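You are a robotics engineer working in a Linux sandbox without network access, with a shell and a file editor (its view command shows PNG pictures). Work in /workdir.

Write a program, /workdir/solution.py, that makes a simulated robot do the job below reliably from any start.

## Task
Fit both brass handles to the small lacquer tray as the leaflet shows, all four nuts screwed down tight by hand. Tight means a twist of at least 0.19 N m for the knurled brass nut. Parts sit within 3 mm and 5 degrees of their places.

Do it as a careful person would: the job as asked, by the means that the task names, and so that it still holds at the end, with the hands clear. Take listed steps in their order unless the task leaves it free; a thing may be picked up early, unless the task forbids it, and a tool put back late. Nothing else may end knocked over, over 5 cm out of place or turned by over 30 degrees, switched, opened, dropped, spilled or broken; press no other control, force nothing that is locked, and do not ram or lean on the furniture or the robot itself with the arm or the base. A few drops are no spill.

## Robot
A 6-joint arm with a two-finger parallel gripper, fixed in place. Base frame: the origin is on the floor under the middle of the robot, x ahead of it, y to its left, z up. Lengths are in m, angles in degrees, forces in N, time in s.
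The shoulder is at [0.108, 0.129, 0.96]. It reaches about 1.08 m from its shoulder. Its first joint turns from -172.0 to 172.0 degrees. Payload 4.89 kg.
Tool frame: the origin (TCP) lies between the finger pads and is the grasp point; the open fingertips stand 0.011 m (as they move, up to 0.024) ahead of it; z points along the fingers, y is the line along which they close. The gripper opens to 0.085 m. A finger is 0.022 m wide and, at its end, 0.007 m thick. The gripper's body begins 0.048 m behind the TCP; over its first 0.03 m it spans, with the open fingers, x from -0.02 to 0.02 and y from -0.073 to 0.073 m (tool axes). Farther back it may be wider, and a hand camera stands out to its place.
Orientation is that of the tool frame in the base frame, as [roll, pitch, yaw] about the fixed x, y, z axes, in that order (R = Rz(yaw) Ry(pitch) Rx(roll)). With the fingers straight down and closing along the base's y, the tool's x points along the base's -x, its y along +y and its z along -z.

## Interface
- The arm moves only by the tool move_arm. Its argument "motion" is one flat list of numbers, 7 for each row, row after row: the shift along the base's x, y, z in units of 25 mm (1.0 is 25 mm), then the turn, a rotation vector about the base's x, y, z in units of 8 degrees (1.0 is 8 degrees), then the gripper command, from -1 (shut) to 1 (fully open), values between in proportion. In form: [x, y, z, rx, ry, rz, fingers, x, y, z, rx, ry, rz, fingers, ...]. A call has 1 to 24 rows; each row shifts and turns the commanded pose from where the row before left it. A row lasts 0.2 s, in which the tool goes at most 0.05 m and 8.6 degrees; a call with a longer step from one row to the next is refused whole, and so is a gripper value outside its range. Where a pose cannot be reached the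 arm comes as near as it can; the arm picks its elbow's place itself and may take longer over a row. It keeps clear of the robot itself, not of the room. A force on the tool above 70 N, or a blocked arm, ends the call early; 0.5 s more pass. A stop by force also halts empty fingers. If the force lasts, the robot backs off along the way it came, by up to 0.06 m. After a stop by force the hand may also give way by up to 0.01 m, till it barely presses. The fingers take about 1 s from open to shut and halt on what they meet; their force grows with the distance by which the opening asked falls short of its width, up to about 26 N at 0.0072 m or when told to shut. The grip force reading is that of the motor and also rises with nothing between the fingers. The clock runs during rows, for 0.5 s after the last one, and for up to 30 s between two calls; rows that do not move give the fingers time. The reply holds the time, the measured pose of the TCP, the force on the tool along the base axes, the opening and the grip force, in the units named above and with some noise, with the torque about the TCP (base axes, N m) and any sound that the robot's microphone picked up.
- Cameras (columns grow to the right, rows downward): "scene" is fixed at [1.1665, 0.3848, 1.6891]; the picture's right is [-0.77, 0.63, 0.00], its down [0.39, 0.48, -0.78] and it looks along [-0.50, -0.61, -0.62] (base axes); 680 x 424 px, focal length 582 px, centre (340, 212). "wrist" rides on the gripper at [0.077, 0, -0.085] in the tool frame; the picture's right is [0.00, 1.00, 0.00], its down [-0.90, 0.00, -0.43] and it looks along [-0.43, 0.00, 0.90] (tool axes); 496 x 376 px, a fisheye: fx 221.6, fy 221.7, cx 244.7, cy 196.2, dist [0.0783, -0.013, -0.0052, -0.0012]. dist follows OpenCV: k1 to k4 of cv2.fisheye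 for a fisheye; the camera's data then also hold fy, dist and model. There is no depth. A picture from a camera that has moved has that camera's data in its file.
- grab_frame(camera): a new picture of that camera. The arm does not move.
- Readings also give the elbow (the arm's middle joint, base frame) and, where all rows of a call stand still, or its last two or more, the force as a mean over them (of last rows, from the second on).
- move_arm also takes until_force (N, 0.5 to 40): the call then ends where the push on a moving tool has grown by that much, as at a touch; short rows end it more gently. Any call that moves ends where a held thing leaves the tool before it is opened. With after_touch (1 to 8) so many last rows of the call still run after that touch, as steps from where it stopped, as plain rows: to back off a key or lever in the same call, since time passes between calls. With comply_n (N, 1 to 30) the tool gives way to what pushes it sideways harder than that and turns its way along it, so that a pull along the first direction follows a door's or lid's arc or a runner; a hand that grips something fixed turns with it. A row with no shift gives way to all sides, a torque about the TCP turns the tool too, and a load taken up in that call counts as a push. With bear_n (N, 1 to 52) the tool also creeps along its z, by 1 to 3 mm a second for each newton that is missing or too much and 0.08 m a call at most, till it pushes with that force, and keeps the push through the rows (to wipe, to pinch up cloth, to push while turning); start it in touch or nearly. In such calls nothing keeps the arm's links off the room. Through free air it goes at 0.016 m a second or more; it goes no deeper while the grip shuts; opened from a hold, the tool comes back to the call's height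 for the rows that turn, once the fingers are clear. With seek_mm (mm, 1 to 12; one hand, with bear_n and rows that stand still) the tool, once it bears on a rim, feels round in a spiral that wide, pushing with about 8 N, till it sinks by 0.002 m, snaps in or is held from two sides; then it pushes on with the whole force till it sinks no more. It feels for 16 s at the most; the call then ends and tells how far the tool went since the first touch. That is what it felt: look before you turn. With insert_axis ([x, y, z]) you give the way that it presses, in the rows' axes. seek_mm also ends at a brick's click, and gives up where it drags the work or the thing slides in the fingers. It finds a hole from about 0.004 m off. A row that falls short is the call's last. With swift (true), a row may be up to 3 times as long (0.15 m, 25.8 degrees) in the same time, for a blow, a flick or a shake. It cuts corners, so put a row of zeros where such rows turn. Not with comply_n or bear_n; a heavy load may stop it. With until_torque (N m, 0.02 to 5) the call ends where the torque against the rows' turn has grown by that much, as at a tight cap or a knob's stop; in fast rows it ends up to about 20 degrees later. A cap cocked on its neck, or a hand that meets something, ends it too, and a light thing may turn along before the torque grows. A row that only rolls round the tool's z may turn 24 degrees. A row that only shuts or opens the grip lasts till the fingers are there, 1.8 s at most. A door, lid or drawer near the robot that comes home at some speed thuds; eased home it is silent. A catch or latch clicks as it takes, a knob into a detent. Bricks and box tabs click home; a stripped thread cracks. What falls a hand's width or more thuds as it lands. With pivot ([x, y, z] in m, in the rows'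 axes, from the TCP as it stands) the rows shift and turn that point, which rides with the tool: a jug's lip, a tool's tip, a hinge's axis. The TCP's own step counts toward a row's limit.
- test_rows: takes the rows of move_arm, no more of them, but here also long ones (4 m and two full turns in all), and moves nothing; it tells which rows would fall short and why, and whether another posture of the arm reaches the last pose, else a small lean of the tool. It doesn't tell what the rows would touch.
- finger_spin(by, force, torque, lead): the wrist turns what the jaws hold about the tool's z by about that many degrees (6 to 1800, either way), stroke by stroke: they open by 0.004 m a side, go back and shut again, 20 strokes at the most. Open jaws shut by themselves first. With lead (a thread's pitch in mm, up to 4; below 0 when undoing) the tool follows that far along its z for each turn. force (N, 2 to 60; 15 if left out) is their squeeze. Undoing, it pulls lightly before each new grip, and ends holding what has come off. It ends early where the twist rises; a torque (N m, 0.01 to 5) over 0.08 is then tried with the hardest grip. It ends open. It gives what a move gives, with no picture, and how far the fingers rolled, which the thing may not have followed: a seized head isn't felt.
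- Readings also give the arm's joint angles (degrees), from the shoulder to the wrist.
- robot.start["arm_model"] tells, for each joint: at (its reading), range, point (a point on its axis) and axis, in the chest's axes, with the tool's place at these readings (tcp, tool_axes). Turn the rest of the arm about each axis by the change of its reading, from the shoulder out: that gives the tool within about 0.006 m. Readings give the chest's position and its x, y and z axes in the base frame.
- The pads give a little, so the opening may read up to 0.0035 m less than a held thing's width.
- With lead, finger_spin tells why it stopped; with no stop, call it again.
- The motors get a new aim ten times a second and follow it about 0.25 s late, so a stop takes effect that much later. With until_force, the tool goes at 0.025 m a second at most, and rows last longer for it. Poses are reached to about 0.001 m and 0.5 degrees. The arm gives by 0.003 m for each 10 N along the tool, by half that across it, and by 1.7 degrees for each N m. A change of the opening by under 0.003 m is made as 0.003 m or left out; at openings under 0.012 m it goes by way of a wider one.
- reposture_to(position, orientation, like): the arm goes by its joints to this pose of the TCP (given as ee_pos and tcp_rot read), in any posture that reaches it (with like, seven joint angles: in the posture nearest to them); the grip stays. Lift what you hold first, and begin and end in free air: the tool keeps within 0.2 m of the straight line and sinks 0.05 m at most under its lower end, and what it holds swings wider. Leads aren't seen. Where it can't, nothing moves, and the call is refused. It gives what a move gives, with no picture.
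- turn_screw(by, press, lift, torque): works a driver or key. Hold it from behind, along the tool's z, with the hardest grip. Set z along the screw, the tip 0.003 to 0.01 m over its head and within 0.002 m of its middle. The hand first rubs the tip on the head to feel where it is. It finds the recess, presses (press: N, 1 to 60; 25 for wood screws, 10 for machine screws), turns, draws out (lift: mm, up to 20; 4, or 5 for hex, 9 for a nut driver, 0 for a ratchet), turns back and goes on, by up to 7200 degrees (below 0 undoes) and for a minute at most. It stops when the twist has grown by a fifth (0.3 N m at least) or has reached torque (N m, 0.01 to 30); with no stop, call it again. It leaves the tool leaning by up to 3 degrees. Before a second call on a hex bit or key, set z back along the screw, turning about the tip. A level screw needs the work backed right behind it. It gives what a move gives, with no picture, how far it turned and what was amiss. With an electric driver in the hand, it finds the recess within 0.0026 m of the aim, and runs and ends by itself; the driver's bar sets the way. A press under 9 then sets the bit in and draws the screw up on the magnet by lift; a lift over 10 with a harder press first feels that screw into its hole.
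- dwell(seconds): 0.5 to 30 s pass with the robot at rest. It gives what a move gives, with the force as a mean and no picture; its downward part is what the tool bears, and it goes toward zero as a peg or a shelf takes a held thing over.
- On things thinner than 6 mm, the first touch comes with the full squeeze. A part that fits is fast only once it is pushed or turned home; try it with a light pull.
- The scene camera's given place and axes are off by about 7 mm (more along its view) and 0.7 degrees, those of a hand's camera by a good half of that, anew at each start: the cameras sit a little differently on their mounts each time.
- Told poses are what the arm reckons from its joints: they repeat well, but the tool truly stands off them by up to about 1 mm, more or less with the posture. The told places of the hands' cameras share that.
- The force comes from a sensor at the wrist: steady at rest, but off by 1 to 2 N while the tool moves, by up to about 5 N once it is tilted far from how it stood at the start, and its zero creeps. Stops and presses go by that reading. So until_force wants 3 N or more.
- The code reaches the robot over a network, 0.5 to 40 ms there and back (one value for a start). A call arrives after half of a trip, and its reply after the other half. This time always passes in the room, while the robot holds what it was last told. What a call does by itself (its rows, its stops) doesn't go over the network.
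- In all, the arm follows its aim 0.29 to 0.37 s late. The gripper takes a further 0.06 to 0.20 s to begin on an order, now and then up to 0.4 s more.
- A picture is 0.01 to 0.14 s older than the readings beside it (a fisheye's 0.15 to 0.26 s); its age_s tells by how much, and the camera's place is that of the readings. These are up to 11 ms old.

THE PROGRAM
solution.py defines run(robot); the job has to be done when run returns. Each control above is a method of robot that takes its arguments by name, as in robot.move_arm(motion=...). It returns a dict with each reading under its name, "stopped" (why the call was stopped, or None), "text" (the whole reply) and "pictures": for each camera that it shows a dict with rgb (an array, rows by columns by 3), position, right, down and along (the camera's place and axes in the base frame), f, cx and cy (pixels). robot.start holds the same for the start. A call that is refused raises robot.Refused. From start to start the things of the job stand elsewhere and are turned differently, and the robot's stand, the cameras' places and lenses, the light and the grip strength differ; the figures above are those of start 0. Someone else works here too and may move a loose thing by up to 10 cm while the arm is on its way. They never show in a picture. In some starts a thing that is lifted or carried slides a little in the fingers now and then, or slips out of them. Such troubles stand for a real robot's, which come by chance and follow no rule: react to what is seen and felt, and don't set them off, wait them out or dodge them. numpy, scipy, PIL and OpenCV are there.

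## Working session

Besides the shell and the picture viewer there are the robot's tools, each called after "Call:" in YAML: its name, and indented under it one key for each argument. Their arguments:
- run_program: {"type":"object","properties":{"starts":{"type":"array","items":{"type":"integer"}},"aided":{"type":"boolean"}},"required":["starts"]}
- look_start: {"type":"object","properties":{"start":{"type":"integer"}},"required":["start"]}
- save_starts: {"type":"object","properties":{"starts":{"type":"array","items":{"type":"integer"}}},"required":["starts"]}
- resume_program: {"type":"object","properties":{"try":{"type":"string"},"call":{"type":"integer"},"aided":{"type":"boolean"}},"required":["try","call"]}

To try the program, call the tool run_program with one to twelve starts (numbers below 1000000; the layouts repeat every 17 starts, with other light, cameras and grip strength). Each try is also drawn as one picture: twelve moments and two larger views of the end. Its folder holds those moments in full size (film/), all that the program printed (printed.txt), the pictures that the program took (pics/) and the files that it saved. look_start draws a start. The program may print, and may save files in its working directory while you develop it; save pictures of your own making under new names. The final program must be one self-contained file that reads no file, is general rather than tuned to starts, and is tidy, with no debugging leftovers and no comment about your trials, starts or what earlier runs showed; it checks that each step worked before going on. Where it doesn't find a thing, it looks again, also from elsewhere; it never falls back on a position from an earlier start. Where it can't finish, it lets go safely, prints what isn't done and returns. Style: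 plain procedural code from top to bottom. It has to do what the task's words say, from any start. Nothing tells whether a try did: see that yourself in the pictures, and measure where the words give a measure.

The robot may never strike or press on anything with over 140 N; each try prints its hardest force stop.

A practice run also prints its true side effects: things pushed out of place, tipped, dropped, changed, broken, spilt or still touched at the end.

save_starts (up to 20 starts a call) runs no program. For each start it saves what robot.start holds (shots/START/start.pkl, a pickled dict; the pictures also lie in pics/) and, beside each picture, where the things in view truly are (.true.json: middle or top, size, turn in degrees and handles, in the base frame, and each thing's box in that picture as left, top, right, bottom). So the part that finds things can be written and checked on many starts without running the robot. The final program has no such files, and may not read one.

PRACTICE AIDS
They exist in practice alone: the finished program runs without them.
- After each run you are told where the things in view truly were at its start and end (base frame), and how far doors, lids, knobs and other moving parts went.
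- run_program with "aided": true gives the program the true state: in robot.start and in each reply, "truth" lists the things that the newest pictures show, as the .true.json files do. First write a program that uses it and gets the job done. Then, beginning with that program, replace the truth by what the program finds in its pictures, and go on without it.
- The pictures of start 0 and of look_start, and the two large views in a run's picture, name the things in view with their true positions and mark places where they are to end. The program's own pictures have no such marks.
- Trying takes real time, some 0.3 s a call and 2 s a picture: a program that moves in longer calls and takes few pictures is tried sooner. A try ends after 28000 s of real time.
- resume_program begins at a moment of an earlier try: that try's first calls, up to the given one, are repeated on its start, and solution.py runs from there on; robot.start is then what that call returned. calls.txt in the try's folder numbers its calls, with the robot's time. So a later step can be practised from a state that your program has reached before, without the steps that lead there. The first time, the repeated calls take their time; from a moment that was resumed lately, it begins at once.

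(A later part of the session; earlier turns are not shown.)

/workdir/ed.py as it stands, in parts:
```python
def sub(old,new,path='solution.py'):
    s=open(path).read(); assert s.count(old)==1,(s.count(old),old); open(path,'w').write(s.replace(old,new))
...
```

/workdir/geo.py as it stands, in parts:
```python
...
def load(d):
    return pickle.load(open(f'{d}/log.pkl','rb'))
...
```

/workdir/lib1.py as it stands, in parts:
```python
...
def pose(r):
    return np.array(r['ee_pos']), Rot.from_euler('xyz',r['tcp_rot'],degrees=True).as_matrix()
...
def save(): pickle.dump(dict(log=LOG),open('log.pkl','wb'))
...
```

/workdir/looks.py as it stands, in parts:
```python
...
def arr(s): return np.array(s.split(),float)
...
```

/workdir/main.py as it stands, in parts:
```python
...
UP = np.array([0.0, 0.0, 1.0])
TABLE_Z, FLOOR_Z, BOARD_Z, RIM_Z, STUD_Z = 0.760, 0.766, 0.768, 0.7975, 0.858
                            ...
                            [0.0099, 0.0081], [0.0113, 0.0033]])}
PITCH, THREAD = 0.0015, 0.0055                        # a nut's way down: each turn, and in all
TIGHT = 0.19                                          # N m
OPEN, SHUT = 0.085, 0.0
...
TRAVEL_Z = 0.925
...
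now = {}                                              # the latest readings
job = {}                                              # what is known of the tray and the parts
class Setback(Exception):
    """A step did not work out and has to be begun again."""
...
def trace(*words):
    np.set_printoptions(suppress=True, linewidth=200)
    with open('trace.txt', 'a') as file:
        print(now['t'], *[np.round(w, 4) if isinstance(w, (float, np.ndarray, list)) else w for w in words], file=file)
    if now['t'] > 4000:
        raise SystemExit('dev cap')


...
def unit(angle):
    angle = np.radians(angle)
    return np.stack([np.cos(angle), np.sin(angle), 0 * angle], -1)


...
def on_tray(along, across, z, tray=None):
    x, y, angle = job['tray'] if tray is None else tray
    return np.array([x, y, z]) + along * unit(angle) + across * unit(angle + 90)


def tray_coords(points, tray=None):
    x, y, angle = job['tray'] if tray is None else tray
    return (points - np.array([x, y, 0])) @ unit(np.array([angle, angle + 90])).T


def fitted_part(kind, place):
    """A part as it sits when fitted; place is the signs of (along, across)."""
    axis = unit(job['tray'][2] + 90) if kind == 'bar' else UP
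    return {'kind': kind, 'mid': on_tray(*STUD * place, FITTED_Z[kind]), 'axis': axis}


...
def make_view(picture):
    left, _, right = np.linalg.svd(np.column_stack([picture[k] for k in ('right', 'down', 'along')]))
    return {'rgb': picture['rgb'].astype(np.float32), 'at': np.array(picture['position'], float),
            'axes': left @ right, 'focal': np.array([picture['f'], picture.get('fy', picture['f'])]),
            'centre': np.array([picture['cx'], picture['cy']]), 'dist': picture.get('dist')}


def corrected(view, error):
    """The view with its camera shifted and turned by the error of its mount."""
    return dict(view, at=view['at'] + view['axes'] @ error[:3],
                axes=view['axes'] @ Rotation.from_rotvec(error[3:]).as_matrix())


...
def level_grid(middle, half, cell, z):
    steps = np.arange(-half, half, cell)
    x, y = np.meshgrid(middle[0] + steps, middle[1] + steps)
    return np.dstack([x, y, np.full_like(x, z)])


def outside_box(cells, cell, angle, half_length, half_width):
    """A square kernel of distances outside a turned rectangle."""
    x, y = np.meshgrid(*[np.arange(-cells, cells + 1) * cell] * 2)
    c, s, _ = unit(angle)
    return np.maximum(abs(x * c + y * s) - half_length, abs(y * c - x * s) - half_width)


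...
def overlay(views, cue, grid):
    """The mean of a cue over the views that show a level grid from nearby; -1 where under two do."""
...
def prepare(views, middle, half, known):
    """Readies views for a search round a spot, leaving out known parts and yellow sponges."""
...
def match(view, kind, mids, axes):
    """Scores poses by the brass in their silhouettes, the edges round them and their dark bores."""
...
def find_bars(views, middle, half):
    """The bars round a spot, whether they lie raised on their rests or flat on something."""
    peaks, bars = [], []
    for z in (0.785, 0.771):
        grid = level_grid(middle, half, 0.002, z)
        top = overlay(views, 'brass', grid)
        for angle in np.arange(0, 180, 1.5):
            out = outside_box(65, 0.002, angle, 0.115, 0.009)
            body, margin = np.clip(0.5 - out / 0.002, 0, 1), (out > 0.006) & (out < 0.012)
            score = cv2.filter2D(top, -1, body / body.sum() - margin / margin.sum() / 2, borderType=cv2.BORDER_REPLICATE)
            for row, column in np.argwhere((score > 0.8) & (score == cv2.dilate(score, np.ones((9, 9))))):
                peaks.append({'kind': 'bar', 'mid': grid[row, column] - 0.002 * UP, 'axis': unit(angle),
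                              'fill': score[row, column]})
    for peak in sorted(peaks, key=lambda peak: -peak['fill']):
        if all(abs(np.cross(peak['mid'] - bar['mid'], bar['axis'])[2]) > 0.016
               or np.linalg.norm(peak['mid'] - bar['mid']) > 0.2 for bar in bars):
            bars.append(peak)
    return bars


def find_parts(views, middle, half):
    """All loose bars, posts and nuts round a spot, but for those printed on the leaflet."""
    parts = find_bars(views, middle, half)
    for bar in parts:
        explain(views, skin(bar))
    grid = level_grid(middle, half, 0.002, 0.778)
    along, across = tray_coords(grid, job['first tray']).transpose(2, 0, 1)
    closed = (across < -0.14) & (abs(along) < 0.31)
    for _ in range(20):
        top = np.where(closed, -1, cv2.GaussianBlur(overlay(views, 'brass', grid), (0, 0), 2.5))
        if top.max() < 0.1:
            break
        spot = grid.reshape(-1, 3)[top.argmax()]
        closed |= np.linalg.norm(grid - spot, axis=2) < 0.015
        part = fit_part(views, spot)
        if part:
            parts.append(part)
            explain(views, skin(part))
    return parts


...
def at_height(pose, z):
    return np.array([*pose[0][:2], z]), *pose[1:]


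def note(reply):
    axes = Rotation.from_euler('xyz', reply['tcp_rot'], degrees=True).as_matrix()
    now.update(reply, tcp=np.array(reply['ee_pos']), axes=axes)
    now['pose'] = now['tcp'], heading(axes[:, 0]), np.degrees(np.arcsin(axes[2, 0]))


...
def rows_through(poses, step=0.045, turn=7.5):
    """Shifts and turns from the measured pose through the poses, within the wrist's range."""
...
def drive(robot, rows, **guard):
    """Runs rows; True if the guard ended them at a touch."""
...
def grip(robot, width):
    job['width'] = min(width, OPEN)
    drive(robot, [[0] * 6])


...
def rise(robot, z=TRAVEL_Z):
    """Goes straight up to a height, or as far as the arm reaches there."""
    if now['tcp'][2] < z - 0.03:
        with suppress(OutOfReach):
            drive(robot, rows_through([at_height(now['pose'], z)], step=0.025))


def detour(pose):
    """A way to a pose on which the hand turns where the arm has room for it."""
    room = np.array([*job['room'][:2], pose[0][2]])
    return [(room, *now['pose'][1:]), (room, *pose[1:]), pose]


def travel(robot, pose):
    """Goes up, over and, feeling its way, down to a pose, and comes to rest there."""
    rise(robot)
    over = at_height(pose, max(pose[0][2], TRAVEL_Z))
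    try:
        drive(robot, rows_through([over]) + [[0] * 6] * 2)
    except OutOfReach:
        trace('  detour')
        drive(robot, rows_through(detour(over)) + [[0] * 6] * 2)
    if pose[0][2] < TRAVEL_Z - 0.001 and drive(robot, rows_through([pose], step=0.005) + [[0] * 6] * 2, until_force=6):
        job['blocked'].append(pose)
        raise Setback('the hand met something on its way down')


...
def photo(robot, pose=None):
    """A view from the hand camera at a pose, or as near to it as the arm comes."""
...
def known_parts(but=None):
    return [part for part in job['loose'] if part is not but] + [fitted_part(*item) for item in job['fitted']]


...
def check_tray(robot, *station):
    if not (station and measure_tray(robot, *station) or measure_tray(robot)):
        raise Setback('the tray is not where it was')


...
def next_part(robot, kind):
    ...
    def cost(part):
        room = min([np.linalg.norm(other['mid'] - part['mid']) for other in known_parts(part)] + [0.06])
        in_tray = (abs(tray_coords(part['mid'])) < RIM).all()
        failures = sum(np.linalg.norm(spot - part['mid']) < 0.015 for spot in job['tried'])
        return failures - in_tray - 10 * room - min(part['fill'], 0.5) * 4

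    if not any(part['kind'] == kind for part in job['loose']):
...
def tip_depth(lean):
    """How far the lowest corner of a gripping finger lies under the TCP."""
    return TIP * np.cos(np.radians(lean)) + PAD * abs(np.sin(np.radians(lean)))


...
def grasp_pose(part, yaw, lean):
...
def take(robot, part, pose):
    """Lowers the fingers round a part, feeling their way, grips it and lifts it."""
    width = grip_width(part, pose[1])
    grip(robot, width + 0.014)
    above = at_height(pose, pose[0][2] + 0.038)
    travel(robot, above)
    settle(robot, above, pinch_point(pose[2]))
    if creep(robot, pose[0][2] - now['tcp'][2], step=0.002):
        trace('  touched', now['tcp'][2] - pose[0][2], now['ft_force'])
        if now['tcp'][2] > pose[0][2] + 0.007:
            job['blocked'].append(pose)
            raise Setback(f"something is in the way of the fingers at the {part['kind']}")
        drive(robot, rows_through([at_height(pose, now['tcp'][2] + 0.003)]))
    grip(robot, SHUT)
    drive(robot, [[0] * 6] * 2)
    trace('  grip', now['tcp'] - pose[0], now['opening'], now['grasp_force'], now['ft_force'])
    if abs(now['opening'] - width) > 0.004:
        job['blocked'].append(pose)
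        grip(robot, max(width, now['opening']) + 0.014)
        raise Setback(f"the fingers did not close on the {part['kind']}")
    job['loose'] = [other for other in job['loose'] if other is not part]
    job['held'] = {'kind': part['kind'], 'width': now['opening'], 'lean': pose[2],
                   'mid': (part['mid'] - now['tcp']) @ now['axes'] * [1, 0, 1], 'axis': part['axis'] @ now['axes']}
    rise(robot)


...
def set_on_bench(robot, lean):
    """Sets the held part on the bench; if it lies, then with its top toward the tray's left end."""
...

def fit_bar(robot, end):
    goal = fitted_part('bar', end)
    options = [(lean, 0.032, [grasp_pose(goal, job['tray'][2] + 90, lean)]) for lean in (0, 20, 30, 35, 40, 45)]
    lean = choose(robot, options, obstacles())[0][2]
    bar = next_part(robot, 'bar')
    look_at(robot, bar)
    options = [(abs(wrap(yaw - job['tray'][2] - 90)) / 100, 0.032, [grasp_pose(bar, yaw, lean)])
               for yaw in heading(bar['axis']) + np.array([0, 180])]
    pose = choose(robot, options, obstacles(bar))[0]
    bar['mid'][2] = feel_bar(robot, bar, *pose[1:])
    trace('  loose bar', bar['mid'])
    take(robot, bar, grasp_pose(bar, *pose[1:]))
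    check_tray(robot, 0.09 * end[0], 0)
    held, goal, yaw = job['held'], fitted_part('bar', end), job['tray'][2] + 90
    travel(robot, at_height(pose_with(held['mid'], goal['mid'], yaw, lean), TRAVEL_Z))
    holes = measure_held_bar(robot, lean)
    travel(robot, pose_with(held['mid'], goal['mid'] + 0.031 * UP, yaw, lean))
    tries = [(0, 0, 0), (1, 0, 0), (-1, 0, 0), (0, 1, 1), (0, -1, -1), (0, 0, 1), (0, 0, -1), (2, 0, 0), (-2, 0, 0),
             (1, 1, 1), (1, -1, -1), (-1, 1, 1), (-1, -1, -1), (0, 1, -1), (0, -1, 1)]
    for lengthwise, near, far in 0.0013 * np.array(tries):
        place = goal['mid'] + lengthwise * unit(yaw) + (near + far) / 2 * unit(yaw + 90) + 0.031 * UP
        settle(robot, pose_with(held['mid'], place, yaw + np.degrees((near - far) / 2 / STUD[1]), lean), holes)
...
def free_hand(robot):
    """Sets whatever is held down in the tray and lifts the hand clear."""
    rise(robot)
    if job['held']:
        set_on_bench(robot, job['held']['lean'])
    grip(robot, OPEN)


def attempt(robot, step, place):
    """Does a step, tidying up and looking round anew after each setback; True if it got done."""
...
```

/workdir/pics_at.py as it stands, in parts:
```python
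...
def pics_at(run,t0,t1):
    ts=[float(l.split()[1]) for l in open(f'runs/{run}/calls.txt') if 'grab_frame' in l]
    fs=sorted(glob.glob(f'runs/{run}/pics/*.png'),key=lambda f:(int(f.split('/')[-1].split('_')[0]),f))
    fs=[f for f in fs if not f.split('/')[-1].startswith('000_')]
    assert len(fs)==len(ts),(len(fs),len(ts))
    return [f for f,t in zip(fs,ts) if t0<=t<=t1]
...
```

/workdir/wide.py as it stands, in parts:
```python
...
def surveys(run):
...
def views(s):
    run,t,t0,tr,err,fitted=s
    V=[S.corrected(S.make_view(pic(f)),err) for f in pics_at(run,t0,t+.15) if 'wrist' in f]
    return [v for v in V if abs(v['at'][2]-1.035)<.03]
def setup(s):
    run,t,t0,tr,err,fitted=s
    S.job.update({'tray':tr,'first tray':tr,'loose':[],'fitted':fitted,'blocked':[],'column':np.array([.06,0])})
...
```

```bash
cd /workdir && python3 - <<'EOF'
from wide import *
import glob
seen=set()
for r in sorted(glob.glob('runs/02[567]_*')):
    r=r[5:]
    tr=None
    for l in open(f'runs/{r}/trace.txt'):
        m=re.match(r'([\d.]+) tray \[(.*)\]',l)
        if m: tr=arr(m[2])[:3]
        m=re.match(r'([\d.]+) found (\w+) \[(.*?)\] \[(.*?)\] (\S+)',l)
        if m:
            mid=arr(m[3]); c=S.tray_coords(mid,tr); ax=arr(m[4]); f=float(m[5])
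            odd = not(.2<c[0]<.56 and abs(c[1])<.17) or mid[2]>.792 or (f<.3) or (m[2]=='bar' and f<1.2)
            key=(r,m[2],tuple((c/.02).round()))
            if odd and key not in seen:
                seen.add(key)
                print(r,m[1],m[2],c.round(3),mid[2],ax,f)
EOF
```

```text
025_start19 61.6 nut [ 0.409 -0.201] 0.7718 [ 0.34 -0.14 -0.93] 0.5495
025_start19 1430.9 nut [-0.027  0.   ] 0.7775 [0. 0. 1.] 0.6196
025_start24 63.6 post [0.365 0.166] 0.7684 [-0.08  1.    0.02] 0.2006
025_start32 711.9 post [ 0.333 -0.024] 0.7937 [-0.4  -0.16  0.9 ] 0.7844
025_start46 1902.7 nut [-0.028 -0.001] 0.7775 [0. 0. 1.] 0.8475
025_start48 63.0 post [0.509 0.046] 0.7687 [1.   0.   0.01] 0.239
026_start21 1871.2 nut [-0.064 -0.046] 0.7773 [-0. -0. -1.] 0.6905
026_start22 1182.2 nut [0.45  0.277] 0.7706 [-0.    0.01  1.  ] 0.6908
026_start25 614.3 post [-0.046 -0.001] 0.775 [ 1.   -0.03 -0.  ] 0.8721
026_start27 64.6 nut [ 0.37  -0.203] 0.7726 [ 0.03 -0.1  -0.99] 0.7415
026_start27 156.3 post [-0.211 -0.14 ] 0.7789 [-0.98  0.11  0.18] 0.2311
026_start33 65.1 post [ 0.454 -0.191] 0.7806 [0.01 0.05 1.  ] 0.5416
026_start43 63.7 post [0.424 0.148] 0.7798 [-0.02 -0.03  1.  ] 0.2643
026_start43 63.7 post [0.37  0.152] 0.7805 [-0.   -0.04  1.  ] 0.1957
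026_start63 64.2 post [0.258 0.002] 0.7819 [-0.01  0.01  1.  ] 0.2906
026_start63 64.2 post [0.26  0.042] 0.7834 [ 0.   -0.01  1.  ] 0.2594
027_start35 354.9 bar [-0.195 -0.193] 0.769 [-0.08  1.    0.  ] 0.8712
027_start35 354.9 post [-0.3  -0.23] 0.7943 [0.62 0.03 0.78] 0.4789
027_start35 454.8 post [ 0.42  -0.289] 0.7931 [ 0.4  -0.42  0.81] 0.833
027_start35 454.8 post [ 0.426 -0.255] 0.7883 [ 0.88 -0.09  0.46] 0.1232
027_start35 685.6 post [ 0.44  -0.302] 0.7949 [ 0.44 -0.14  0.89] 0.629
027_start35 685.6 post [ 0.388 -0.16 ] 0.7942 [-0.03  0.63  0.78] 0.4054
027_start35 780.9 post [ 0.39  -0.165] 0.7944 [-0.01  0.6   0.8 ] 0.5051
027_start35 1622.8 bar [-0.028 -0.   ] 0.769 [0.03 1.   0.  ] 1.4221
027_start35 2300.4 nut [-0.03  0.  ] 0.7775 [0. 0. 1.] 0.7128
027_start35 2300.4 post [ 0.441 -0.31 ] 0.7949 [ 0.39 -0.14  0.91] 0.6263
027_start35 2943.0 nut [-0.03  -0.001] 0.7775 [0. 0. 1.] 0.6983
027_start37 623.6 bar [0.386 0.019] 0.783 [0. 1. 0.] 0.8889
027_start40 932.7 nut [-0.03  -0.001] 0.7775 [0. 0. 1.] 0.8316
027_start45 1110.2 nut [-0.031 -0.001] 0.7775 [0. 0. 1.] 0.7422
027_start46 645.1 bar [0.327 0.033] 0.783 [0.31 0.95 0.  ] 1.1573
027_start46 645.1 post [ 0.715 -0.266] 0.7706 [ 0.4  -0.91  0.13] 0.1509
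027_start46 1240.9 nut [-0.033 -0.004] 0.7775 [0. 0. 1.] 0.8532
027_start48 63.3 post [0.51  0.044] 0.7714 [-1.   -0.03  0.01] 0.246
027_start48 378.2 bar [-0.172 -0.169] 0.769 [1. 0. 0.] 0.8791
027_start48 378.2 post [ 0.684 -0.311] 0.7917 [-0.24 -0.61  0.76] 0.3684
027_start48 656.3 post [ 0.684 -0.309] 0.7923 [-0.33 -0.72  0.61] 0.3874
027_start48 924.9 bar [-0.166 -0.246] 0.769 [1.   0.08 0.  ] 0.9058
027_start48 1176.7 bar [ 0.26  -0.026] 0.769 [0.31 0.95 0.  ] 1.1176
027_start48 1659.8 bar [-0.031  0.005] 0.769 [0.99 0.1  0.  ] 1.4492
027_start48 1891.5 nut [-0.029 -0.002] 0.7775 [0. 0. 1.] 0.7928
```

```bash
cd /workdir && cat ed.py && cat > e4.py <<'EOF'
from ed import *
sub('''def fitted_part(kind, place):''','''def searched(points):
    """Which points lie where parts are looked for: clear of the leaflet and of the things behind."""
    along, across = np.moveaxis(tray_coords(points, job['first tray']), -1, 0)
    return (along > -0.33) & (across > np.where(along < 0.31, -0.14, -0.25))


def fitted_part(kind, place):''')
sub('''        top = overlay(views, 'brass', grid)
        for angle''','''        top, allowed = overlay(views, 'brass', grid), searched(grid)
        for angle''')
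sub('''            score = cv2.filter2D(top, -1, body / body.sum() - margin / margin.sum() / 2, borderType=cv2.BORDER_REPLICATE)
            for row, column in np.argwhere((score > 0.8) & (score == cv2.dilate(score, np.ones((9, 9))))):''',
'''            kernel = body / body.sum() - margin / margin.sum() / 2
            score = cv2.filter2D(top, -1, kernel, delta=-0.8, borderType=cv2.BORDER_REPLICATE)
            for row, column in np.argwhere(allowed & (score > 0) & (score == cv2.dilate(score, np.ones((9, 9))))):''')
sub('''    """All loose bars, posts and nuts round a spot, but for those printed on the leaflet."""''','''    """All loose bars, posts and nuts round a spot."""''')
sub('''    along, across = tray_coords(grid, job['first tray']).transpose(2, 0, 1)
    closed = (across < -0.14) & (abs(along) < 0.31)
''','''    closed = ~searched(grid)
''')
sub('''        if part:
            parts.append(part)''','''        if part and searched(part['mid']):
            parts.append(part)''')
sub('''        return failures - in_tray - 10 * room - min(part['fill'], 0.5) * 4
''','''        astray = max(0, np.linalg.norm(tray_coords(part['mid']) - (0.3, 0)) - 0.3)
        return failures - in_tray + 10 * (astray - room) - min(part['fill'], 0.5) * 4
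''')
sub('''def travel(robot, pose):
    """Goes up, over and, feeling its way, down to a pose, and comes to rest there."""
    rise(robot)
    over = at_height(pose, max(pose[0][2], TRAVEL_Z))
    try:
        drive(robot, rows_through([over]) + [[0] * 6] * 2)
    except OutOfReach:
        trace('  detour')
        drive(robot, rows_through(detour(over)) + [[0] * 6] * 2)
''','''def in_lane(pose):
    """A pose drawn forward, if need be, into the free lane before the leaflet."""
    behind = max(0, -0.11 - tray_coords(pose[0])[1])
    return pose[0] + behind * unit(job['tray'][2] + 90), *pose[1:]


def travel(robot, pose):
    """Goes up, over and, feeling its way, down to a pose, and comes to rest there."""
    rise(robot)
    over = at_height(pose, max(pose[0][2], TRAVEL_Z))
    far = 'tray' in job and np.linalg.norm((over[0] - now['tcp'])[:2]) > 0.2
    try:
        drive(robot, rows_through([in_lane(now['pose']), in_lane(over), over] if far else [over]) + [[0] * 6] * 2)
    except OutOfReach:
        trace('  detour')
        drive(robot, rows_through(detour(over)) + [[0] * 6] * 2)
''')
EOF
python3 e4.py && cp solution.py main.py && cat > t9.py <<'EOF'
from wide import *
def one(s):
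    setup(s); V=views(s); wide=len(V)>10
    st=np.arange(-0.24,0.7,0.11) if wide else np.arange(.2,.6,.11)
    m,h=S.on_tray(st.mean(),0,0),np.ptp(st)/2+(.2 if wide else .16)
    S.prepare(V,m,h,S.known_parts())
    P=S.find_parts(V,m,h)
    need={k:n-sum(f[0]==k for f in s[5]) for k,n in(('bar',2),('post',4),('nut',4))}
    got={k:sum(p['kind']==k for p in P) for k in need}
    out=f"{s[0]} {s[1]} need {list(need.values())} got {list(got.values())}"
    for p in P:
        if got[p['kind']]!=need[p['kind']]: out+=f"\n    {p['kind']} {S.tray_coords(p['mid']).round(3)} {p['mid'][2]:.3f} {p['axis'].round(1)} {p['fill']:.2f}"
    return out
if __name__=='__main__':
    from multiprocessing import Pool
    ss=[s for r in sys.argv[1:] for s in surveys(r)[1:4]]
    for l in Pool(2).imap(one,ss): print(l)
EOF
time python3 t9.py 027_start35 027_start48 027_start46 027_start45 027_start40 026_start27 026_start22
```

```text
def sub(old,new,path='solution.py'):
    s=open(path).read(); assert s.count(old)==1,(s.count(old),old); open(path,'w').write(s.replace(old,new))
def func(name,new,path='solution.py'):
    s=open(path).read(); i=s.index(f'\ndef {name}(')+1; j=s.find('\n\n\n',i); j=len(s)-1 if j<0 else j
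    open(path,'w').write(s[:i]+new.strip('\n')+s[j:] if new else s[:i]+s[j+3:])
027_start35 354.9 need [2, 3, 4] got [2, 3, 4]
027_start35 454.8 need [2, 3, 4] got [2, 3, 4]
027_start35 685.6 need [2, 2, 4] got [2, 3, 4]
    post [0.317 0.141] 0.779 [ 0. -0.  1.] 0.44
    post [0.44  0.024] 0.789 [-0. -0.  1.] 0.41
    post [ 0.388 -0.16 ] 0.794 [-0.   0.6  0.8] 0.42
027_start48 378.2 need [2, 2, 4] got [2, 2, 4]
027_start48 656.3 need [2, 1, 4] got [2, 1, 4]
027_start48 924.9 need [2, 0, 4] got [2, 0, 4]
027_start46 645.1 need [2, 0, 4] got [2, 0, 4]
027_start46 783.1 need [2, 0, 4] got [2, 0, 4]
027_start46 1240.9 need [0, 0, 4] got [0, 0, 4]
027_start45 715.1 need [2, 0, 4] got [2, 0, 4]
027_start45 1110.2 need [0, 0, 4] got [0, 0, 4]
027_start40 626.3 need [2, 0, 4] got [2, 0, 4]
027_start40 932.7 need [0, 0, 4] got [0, 0, 4]
026_start27 156.3 need [2, 4, 4] got [2, 5, 4]
    post [ 0.374 -0.11 ] 0.789 [-0.  0.  1.] 0.75
    post [ 0.354 -0.009] 0.789 [-0. -0.  1.] 0.65
    post [ 0.319 -0.112] 0.789 [-0.   0.1  1. ] 0.60
    post [0.404 0.085] 0.781 [-0.  -0.1  1. ] 0.38
    post [-0.215 -0.139] 0.780 [1.  0.  0.3] 0.19
026_start22 1182.2 need [0, 0, 3] got [0, 12, 0]
    post [ 0.054 -0.071] 0.775 [ 1.  -0.2 -0. ] 0.78
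    post [ 0.006 -0.07 ] 0.775 [ 1.  -0.1 -0. ] 0.42
    post [-0.037 -0.074] 0.775 [ 0.5 -0.9 -0. ] 0.41
    post [ 0.009 -0.13 ] 0.795 [-0.1 -0.6  0.8] 0.50
    post [-0.075 -0.082] 0.775 [ 1.  -0.2 -0. ] 0.38
    post [ 0.115 -0.075] 0.775 [ 1.  -0.2 -0. ] 0.25
    post [-0.127 -0.075] 0.775 [ 1.  -0.3 -0. ] 0.22
    post [ 0.269 -0.096] 0.794 [ 0.  -0.7  0.7] 0.54
    post [ 0.074 -0.08 ] 0.775 [-0.9 -0.4 -0. ] 0.14
    post [-0.137 -0.102] 0.775 [-0.  1.  0.] 0.13
    post [ 0.161 -0.087] 0.775 [ 1.  -0.2 -0. ] 0.31
    post [-0.009 -0.088] 0.775 [-0.9  0.4  0. ] 0.19
real	3m2.833s
user	5m40.164s
sys	0m4.100s
```

```bash
cd /workdir && grep -E " tray \[" runs/026_start22/trace.txt | cut -c1-120
python3 - <<'EOF'
from wide import *
s=surveys('027_start37')[2]; setup(s)
fs=pics_at('027_start37',795,817.4)
print(fs)
V=[S.corrected(S.make_view(pic(f)),s[4]) for f in fs[-3:]]
spot=np.array([.6017,-.5267,.783])
S.prepare(V,spot,.1,S.known_parts())
ims=[np.vstack([v['rgb'][:230].astype(np.uint8),np.dstack([((v['brass'][:230]+1)*127).astype(np.uint8)]*3)]) for v in V]
Image.fromarray(np.hstack(ims)).save('t.png')
for name,W in (('close',V),('wide',views(s))):
  if name=='wide': S.prepare(W,spot,.1,S.known_parts())
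  for z in (.785,.778,.771):
    grid=S.level_grid(spot,.16,.002,z); tp=S.overlay(W,'brass',grid)
    for hw in (.009,.005):
        best=[]
        for angle in np.arange(84,96,1.5):
            out=S.outside_box(65,.002,angle,.115,hw)
            body,margin=np.clip(.5-out/.002,0,1),(out>.006)&(out<.012)
            sc=cv2.filter2D(tp,-1,body/body.sum()-margin/margin.sum()/2,borderType=cv2.BORDER_REPLICATE)
            sc[:,:65]=-1
            best.append((sc.max().round(2),angle,*grid.reshape(-1,3)[sc.argmax()][:2].round(4)))
        print(name,z,hw,max(best))
EOF
```

```text
42.5 tray [ 0.1627 -0.6044  2.9581  0.0011 -0.0017 -0.0033 -0.0115  0.0029  0.004 ] 279
998.6 tray [ 0.1658 -0.6815  5.1009  0.0025 -0.0074  0.0065 -0.0178  0.0131 -0.0322] 27
1046.0 tray [ 0.1625 -0.6044  3.0288  0.0013 -0.0017 -0.0034 -0.0115  0.0021  0.0038] 119
1092.5 tray [ 0.1635 -0.6044  3.1933  0.0014 -0.0012 -0.0031 -0.0095  0.0035  0.001 ] 93
1139.5 tray [ 0.1631 -0.6688 -8.4691  0.0212 -0.01    0.006  -0.032  -0.0905  0.1817] 14
['runs/027_start37/pics/594_wrist.png', 'runs/027_start37/pics/596_wrist.png', 'runs/027_start37/pics/598_wrist.png']
close 0.785 0.009 (np.float32(0.64), np.float64(90.0), np.float64(0.6037), np.float64(-0.5267))
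close 0.785 0.005 (np.float32(1.26), np.float64(90.0), np.float64(0.6017), np.float64(-0.5267))
close 0.778 0.009 (np.float32(0.68), np.float64(90.0), np.float64(0.6037), np.float64(-0.5267))
close 0.778 0.005 (np.float32(1.31), np.float64(90.0), np.float64(0.6037), np.float64(-0.5267))
close 0.771 0.009 (np.float32(0.72), np.float64(90.0), np.float64(0.6037), np.float64(-0.5287))
close 0.771 0.005 (np.float32(1.29), np.float64(90.0), np.float64(0.6037), np.float64(-0.5287))
wide 0.785 0.009 (np.float32(0.89), np.float64(90.0), np.float64(0.6017), np.float64(-0.5267))
wide 0.785 0.005 (np.float32(1.29), np.float64(90.0), np.float64(0.6037), np.float64(-0.5267))
wide 0.778 0.009 (np.float32(0.96), np.float64(90.0), np.float64(0.6037), np.float64(-0.5267))
wide 0.778 0.005 (np.float32(1.32), np.float64(90.0), np.float64(0.6017), np.float64(-0.5267))
wide 0.771 0.009 (np.float32(0.88), np.float64(90.0), np.float64(0.6017), np.float64(-0.5287))
wide 0.771 0.005 (np.float32(1.19), np.float64(90.0), np.float64(0.6017), np.float64(-0.5287))
```

View /workdir/t.png

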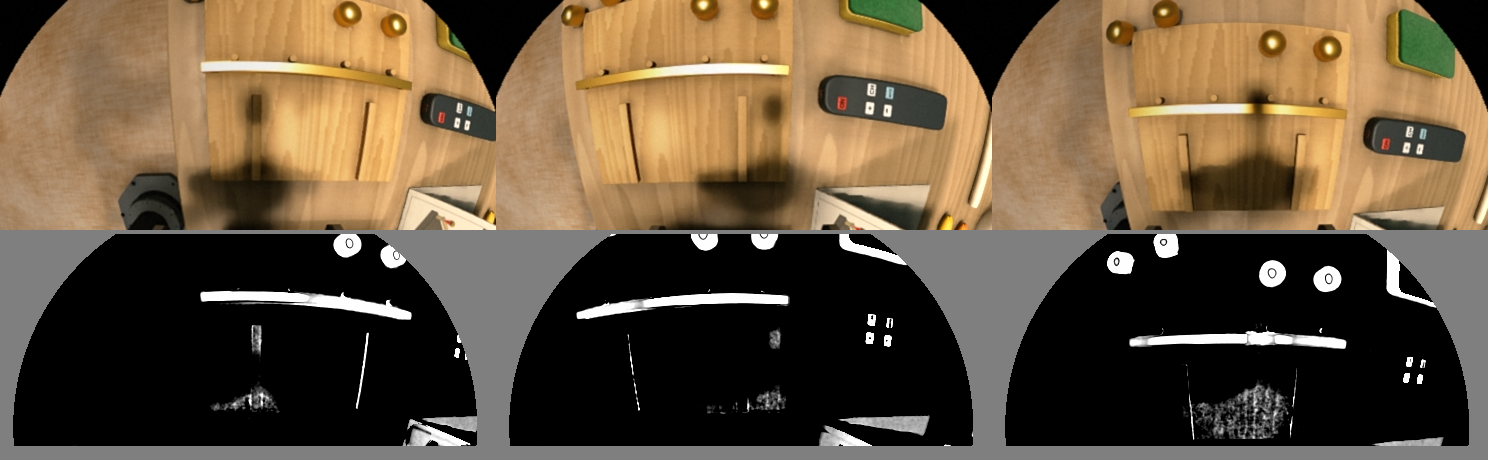

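```bash
cd /workdir && cat > e5.py <<'EOF'
from ed import *
sub('''    """The bars round a spot, whether they lie raised on their rests or flat on something."""
    peaks, bars = [], []
    for z in (0.785, 0.771):''','''    """The bars round a spot, whether they lie raised on their rests, lie low or stand on edge."""
    peaks, bars = [], []
    for z, half_width, least in ((0.785, 0.009, 0.8), (0.771, 0.009, 0.8), (0.785, 0.005, 1.15)):''')
sub("outside_box(65, 0.002, angle, 0.115, 0.009)","outside_box(65, 0.002, angle, 0.115, half_width)")
sub("delta=-0.8,","delta=-least,")
sub('''    if abs(now['opening'] - width) > 0.004:
        job['blocked']''','''    if not (BAR_THICKNESS if part['kind'] == 'bar' else width) - 0.004 < now['opening'] < width + 0.004:
        job['blocked']''')
sub('''PITCH, THREAD =''','''BAR_THICKNESS = 0.01
PITCH, THREAD =''')
sub('''def fit_bar(robot, end):''','''def tip_over(robot, bar):
    """Lays a bar that stands on its edge on the bench flat, by a push at its top."""
    _, yaw, lean = now['pose']
    top = at_height(grasp_pose(bar, yaw, lean), FLOOR_Z + 0.014 + tip_depth(lean))[0]
    grip(robot, SHUT)
    travel(robot, (top - 0.02 * unit(yaw + 90), yaw, lean))
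    drive(robot, rows_through([(top + 0.004 * unit(yaw + 90) + 0.002 * UP, yaw, lean)], step=0.002), until_force=8)


def fit_bar(robot, end):''')
sub('''    check_tray(robot, 0.09 * end[0], 0)
''','''    if job['held']['width'] < BAR_THICKNESS + 0.003:
        tip_over(robot, set_on_bench(robot, lean))
        raise Setback('the bar stood on its edge')
    check_tray(robot, 0.09 * end[0], 0)
''')
EOF
python3 e5.py && cp solution.py main.py
awk '$2>728 && $2<731' runs/027_start37/calls.txt | cut -c1-100; tail -2 runs/027_start37/calls.txt | cut -c1-100
python3 -c "
import pickle
d=pickle.load(open('shots/3/start.pkl','rb')); print(d['arm_model']['point'][0])"
cat > dev_edge.py <<'EOF'


def run(robot):
    note(robot.start)
    tr = np.array([0.2157, -0.5358, -1.411])
    job.update({'camera error': np.array([-0.0014, 0.0044, -0.0005, -0.0012, 0.0022, 0.0081]), 'tray': tr, 'first tray': tr})
    job.update(home=now['tcp'], room=on_tray(0.15, 0, 0), column=np.array([.06, 0]), width=now['opening'],
               held=None, loose=[], fitted=[('post', (a, b)) for a in (1, -1) for b in (1, -1)] + [('bar', (1, 0))], tried=[], blocked=[], clutter=np.empty((0, 3)))
    job['camera'] = (photo(robot)['at'] - now['tcp']) @ now['axes']
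    rise(robot)
    print(attempt(robot, fit_bar, (-1, 0)))
    free_hand(robot)
EOF
cat main.py dev_edge.py > solution.py
```

```text
459 729.3 s move_arm
460 729.3 s test_rows
461 729.3 s test_rows
462 730.6 s move_arm
864 1162.0 s move_arm
865 1163.9 s move_arm
[0.06, 0.0, 0.0]
```

Call:
resume_program:
  try: "027_start37"
  call: 459

```text
start 37: the program ran to its end; ended at 1045 s after 227 calls; force stops 0; side effects: none; picture: runs/028_start37/film.png
truly, at the start (base frame, m): small lacquer tray middle [0.215, -0.536, 0.809], turned 179.0 degrees; brass post middle [0.589, -0.418, 0.788], turned -76.0 degrees; brass post middle [0.645, -0.481, 0.788], turned 177.0 degrees; brass post middle [0.674, -0.519, 0.788], turned 139.0 degrees; brass post middle [0.652, -0.661, 0.78], turned -174.0 degrees; brass handle bar middle [0.555, -0.532, 0.783], turned 180.0 degrees; brass handle bar middle [0.501, -0.532, 0.783], turned 180.0 degrees; knurled brass nut middle [0.693, -0.402, 0.775], turned 65.0 degrees; knurled brass nut middle [0.706, -0.455, 0.775], turned 94.0 degrees; knurled brass nut middle [0.668, -0.561, 0.78], turned 0.0 degrees; knurled brass nut middle [0.668, -0.619, 0.78], turned 0.0 degrees; tray leaflet middle [0.26, -0.793, 0.893], turned -178.0 degrees; handle parts board middle [0.585, -0.532, 0.77], turned 180.0 degrees
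truly, at the end (base frame, m): small lacquer tray middle [0.215, -0.536, 0.809], turned 179.0 degrees; brass post middle [0.381, -0.436, 0.82], turned -159.0 degrees; brass post middle [0.375, -0.642, 0.82], turned 156.0 degrees; brass post middle [0.05, -0.635, 0.82], turned 111.0 degrees; brass post middle [0.055, -0.429, 0.82], turned 155.0 degrees; brass handle bar middle [0.052, -0.532, 0.845], turned -1.0 degrees; brass handle bar middle [0.378, -0.54, 0.845], turned 178.0 degrees; knurled brass nut middle [0.668, -0.619, 0.78], turned 0.0 degrees; tray leaflet middle [0.26, -0.793, 0.893], turned -178.0 degrees; mug middle [-0.26, -0.75, 0.807], turned 150.0 degrees
truly, parts that move: left table drawer slides from 0 (shut) to 330 (open) mm: 0 at the start, 0 to 0 on the way, 0 at the end; remote power key slides from 0 (shut) to 2 (open) mm: -0 at the start, -0 to -0 on the way, -0 at the end; remote louder key slides from 0 (shut) to 2 (open) mm: -0 at the start, -0 to -0 on the way, -0 at the end; remote channel key slides from 0 (shut) to 2 (open) mm: -0 at the start, -0 to -0 on the way, -0 at the end; remote quieter key slides from 0 (shut) to 2 (open) mm: -0 at the start, -0 to -0 on the way, -0 at the end; remote mute key slides from 0 (shut) to 2 (open) mm: -0 at the start, -0 to -0 on the way, -0 at the end
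Setback: the bar stood on its edge
True
```

```bash
cd /workdir && cp main.py solution.py
```

```text
(no output)
```

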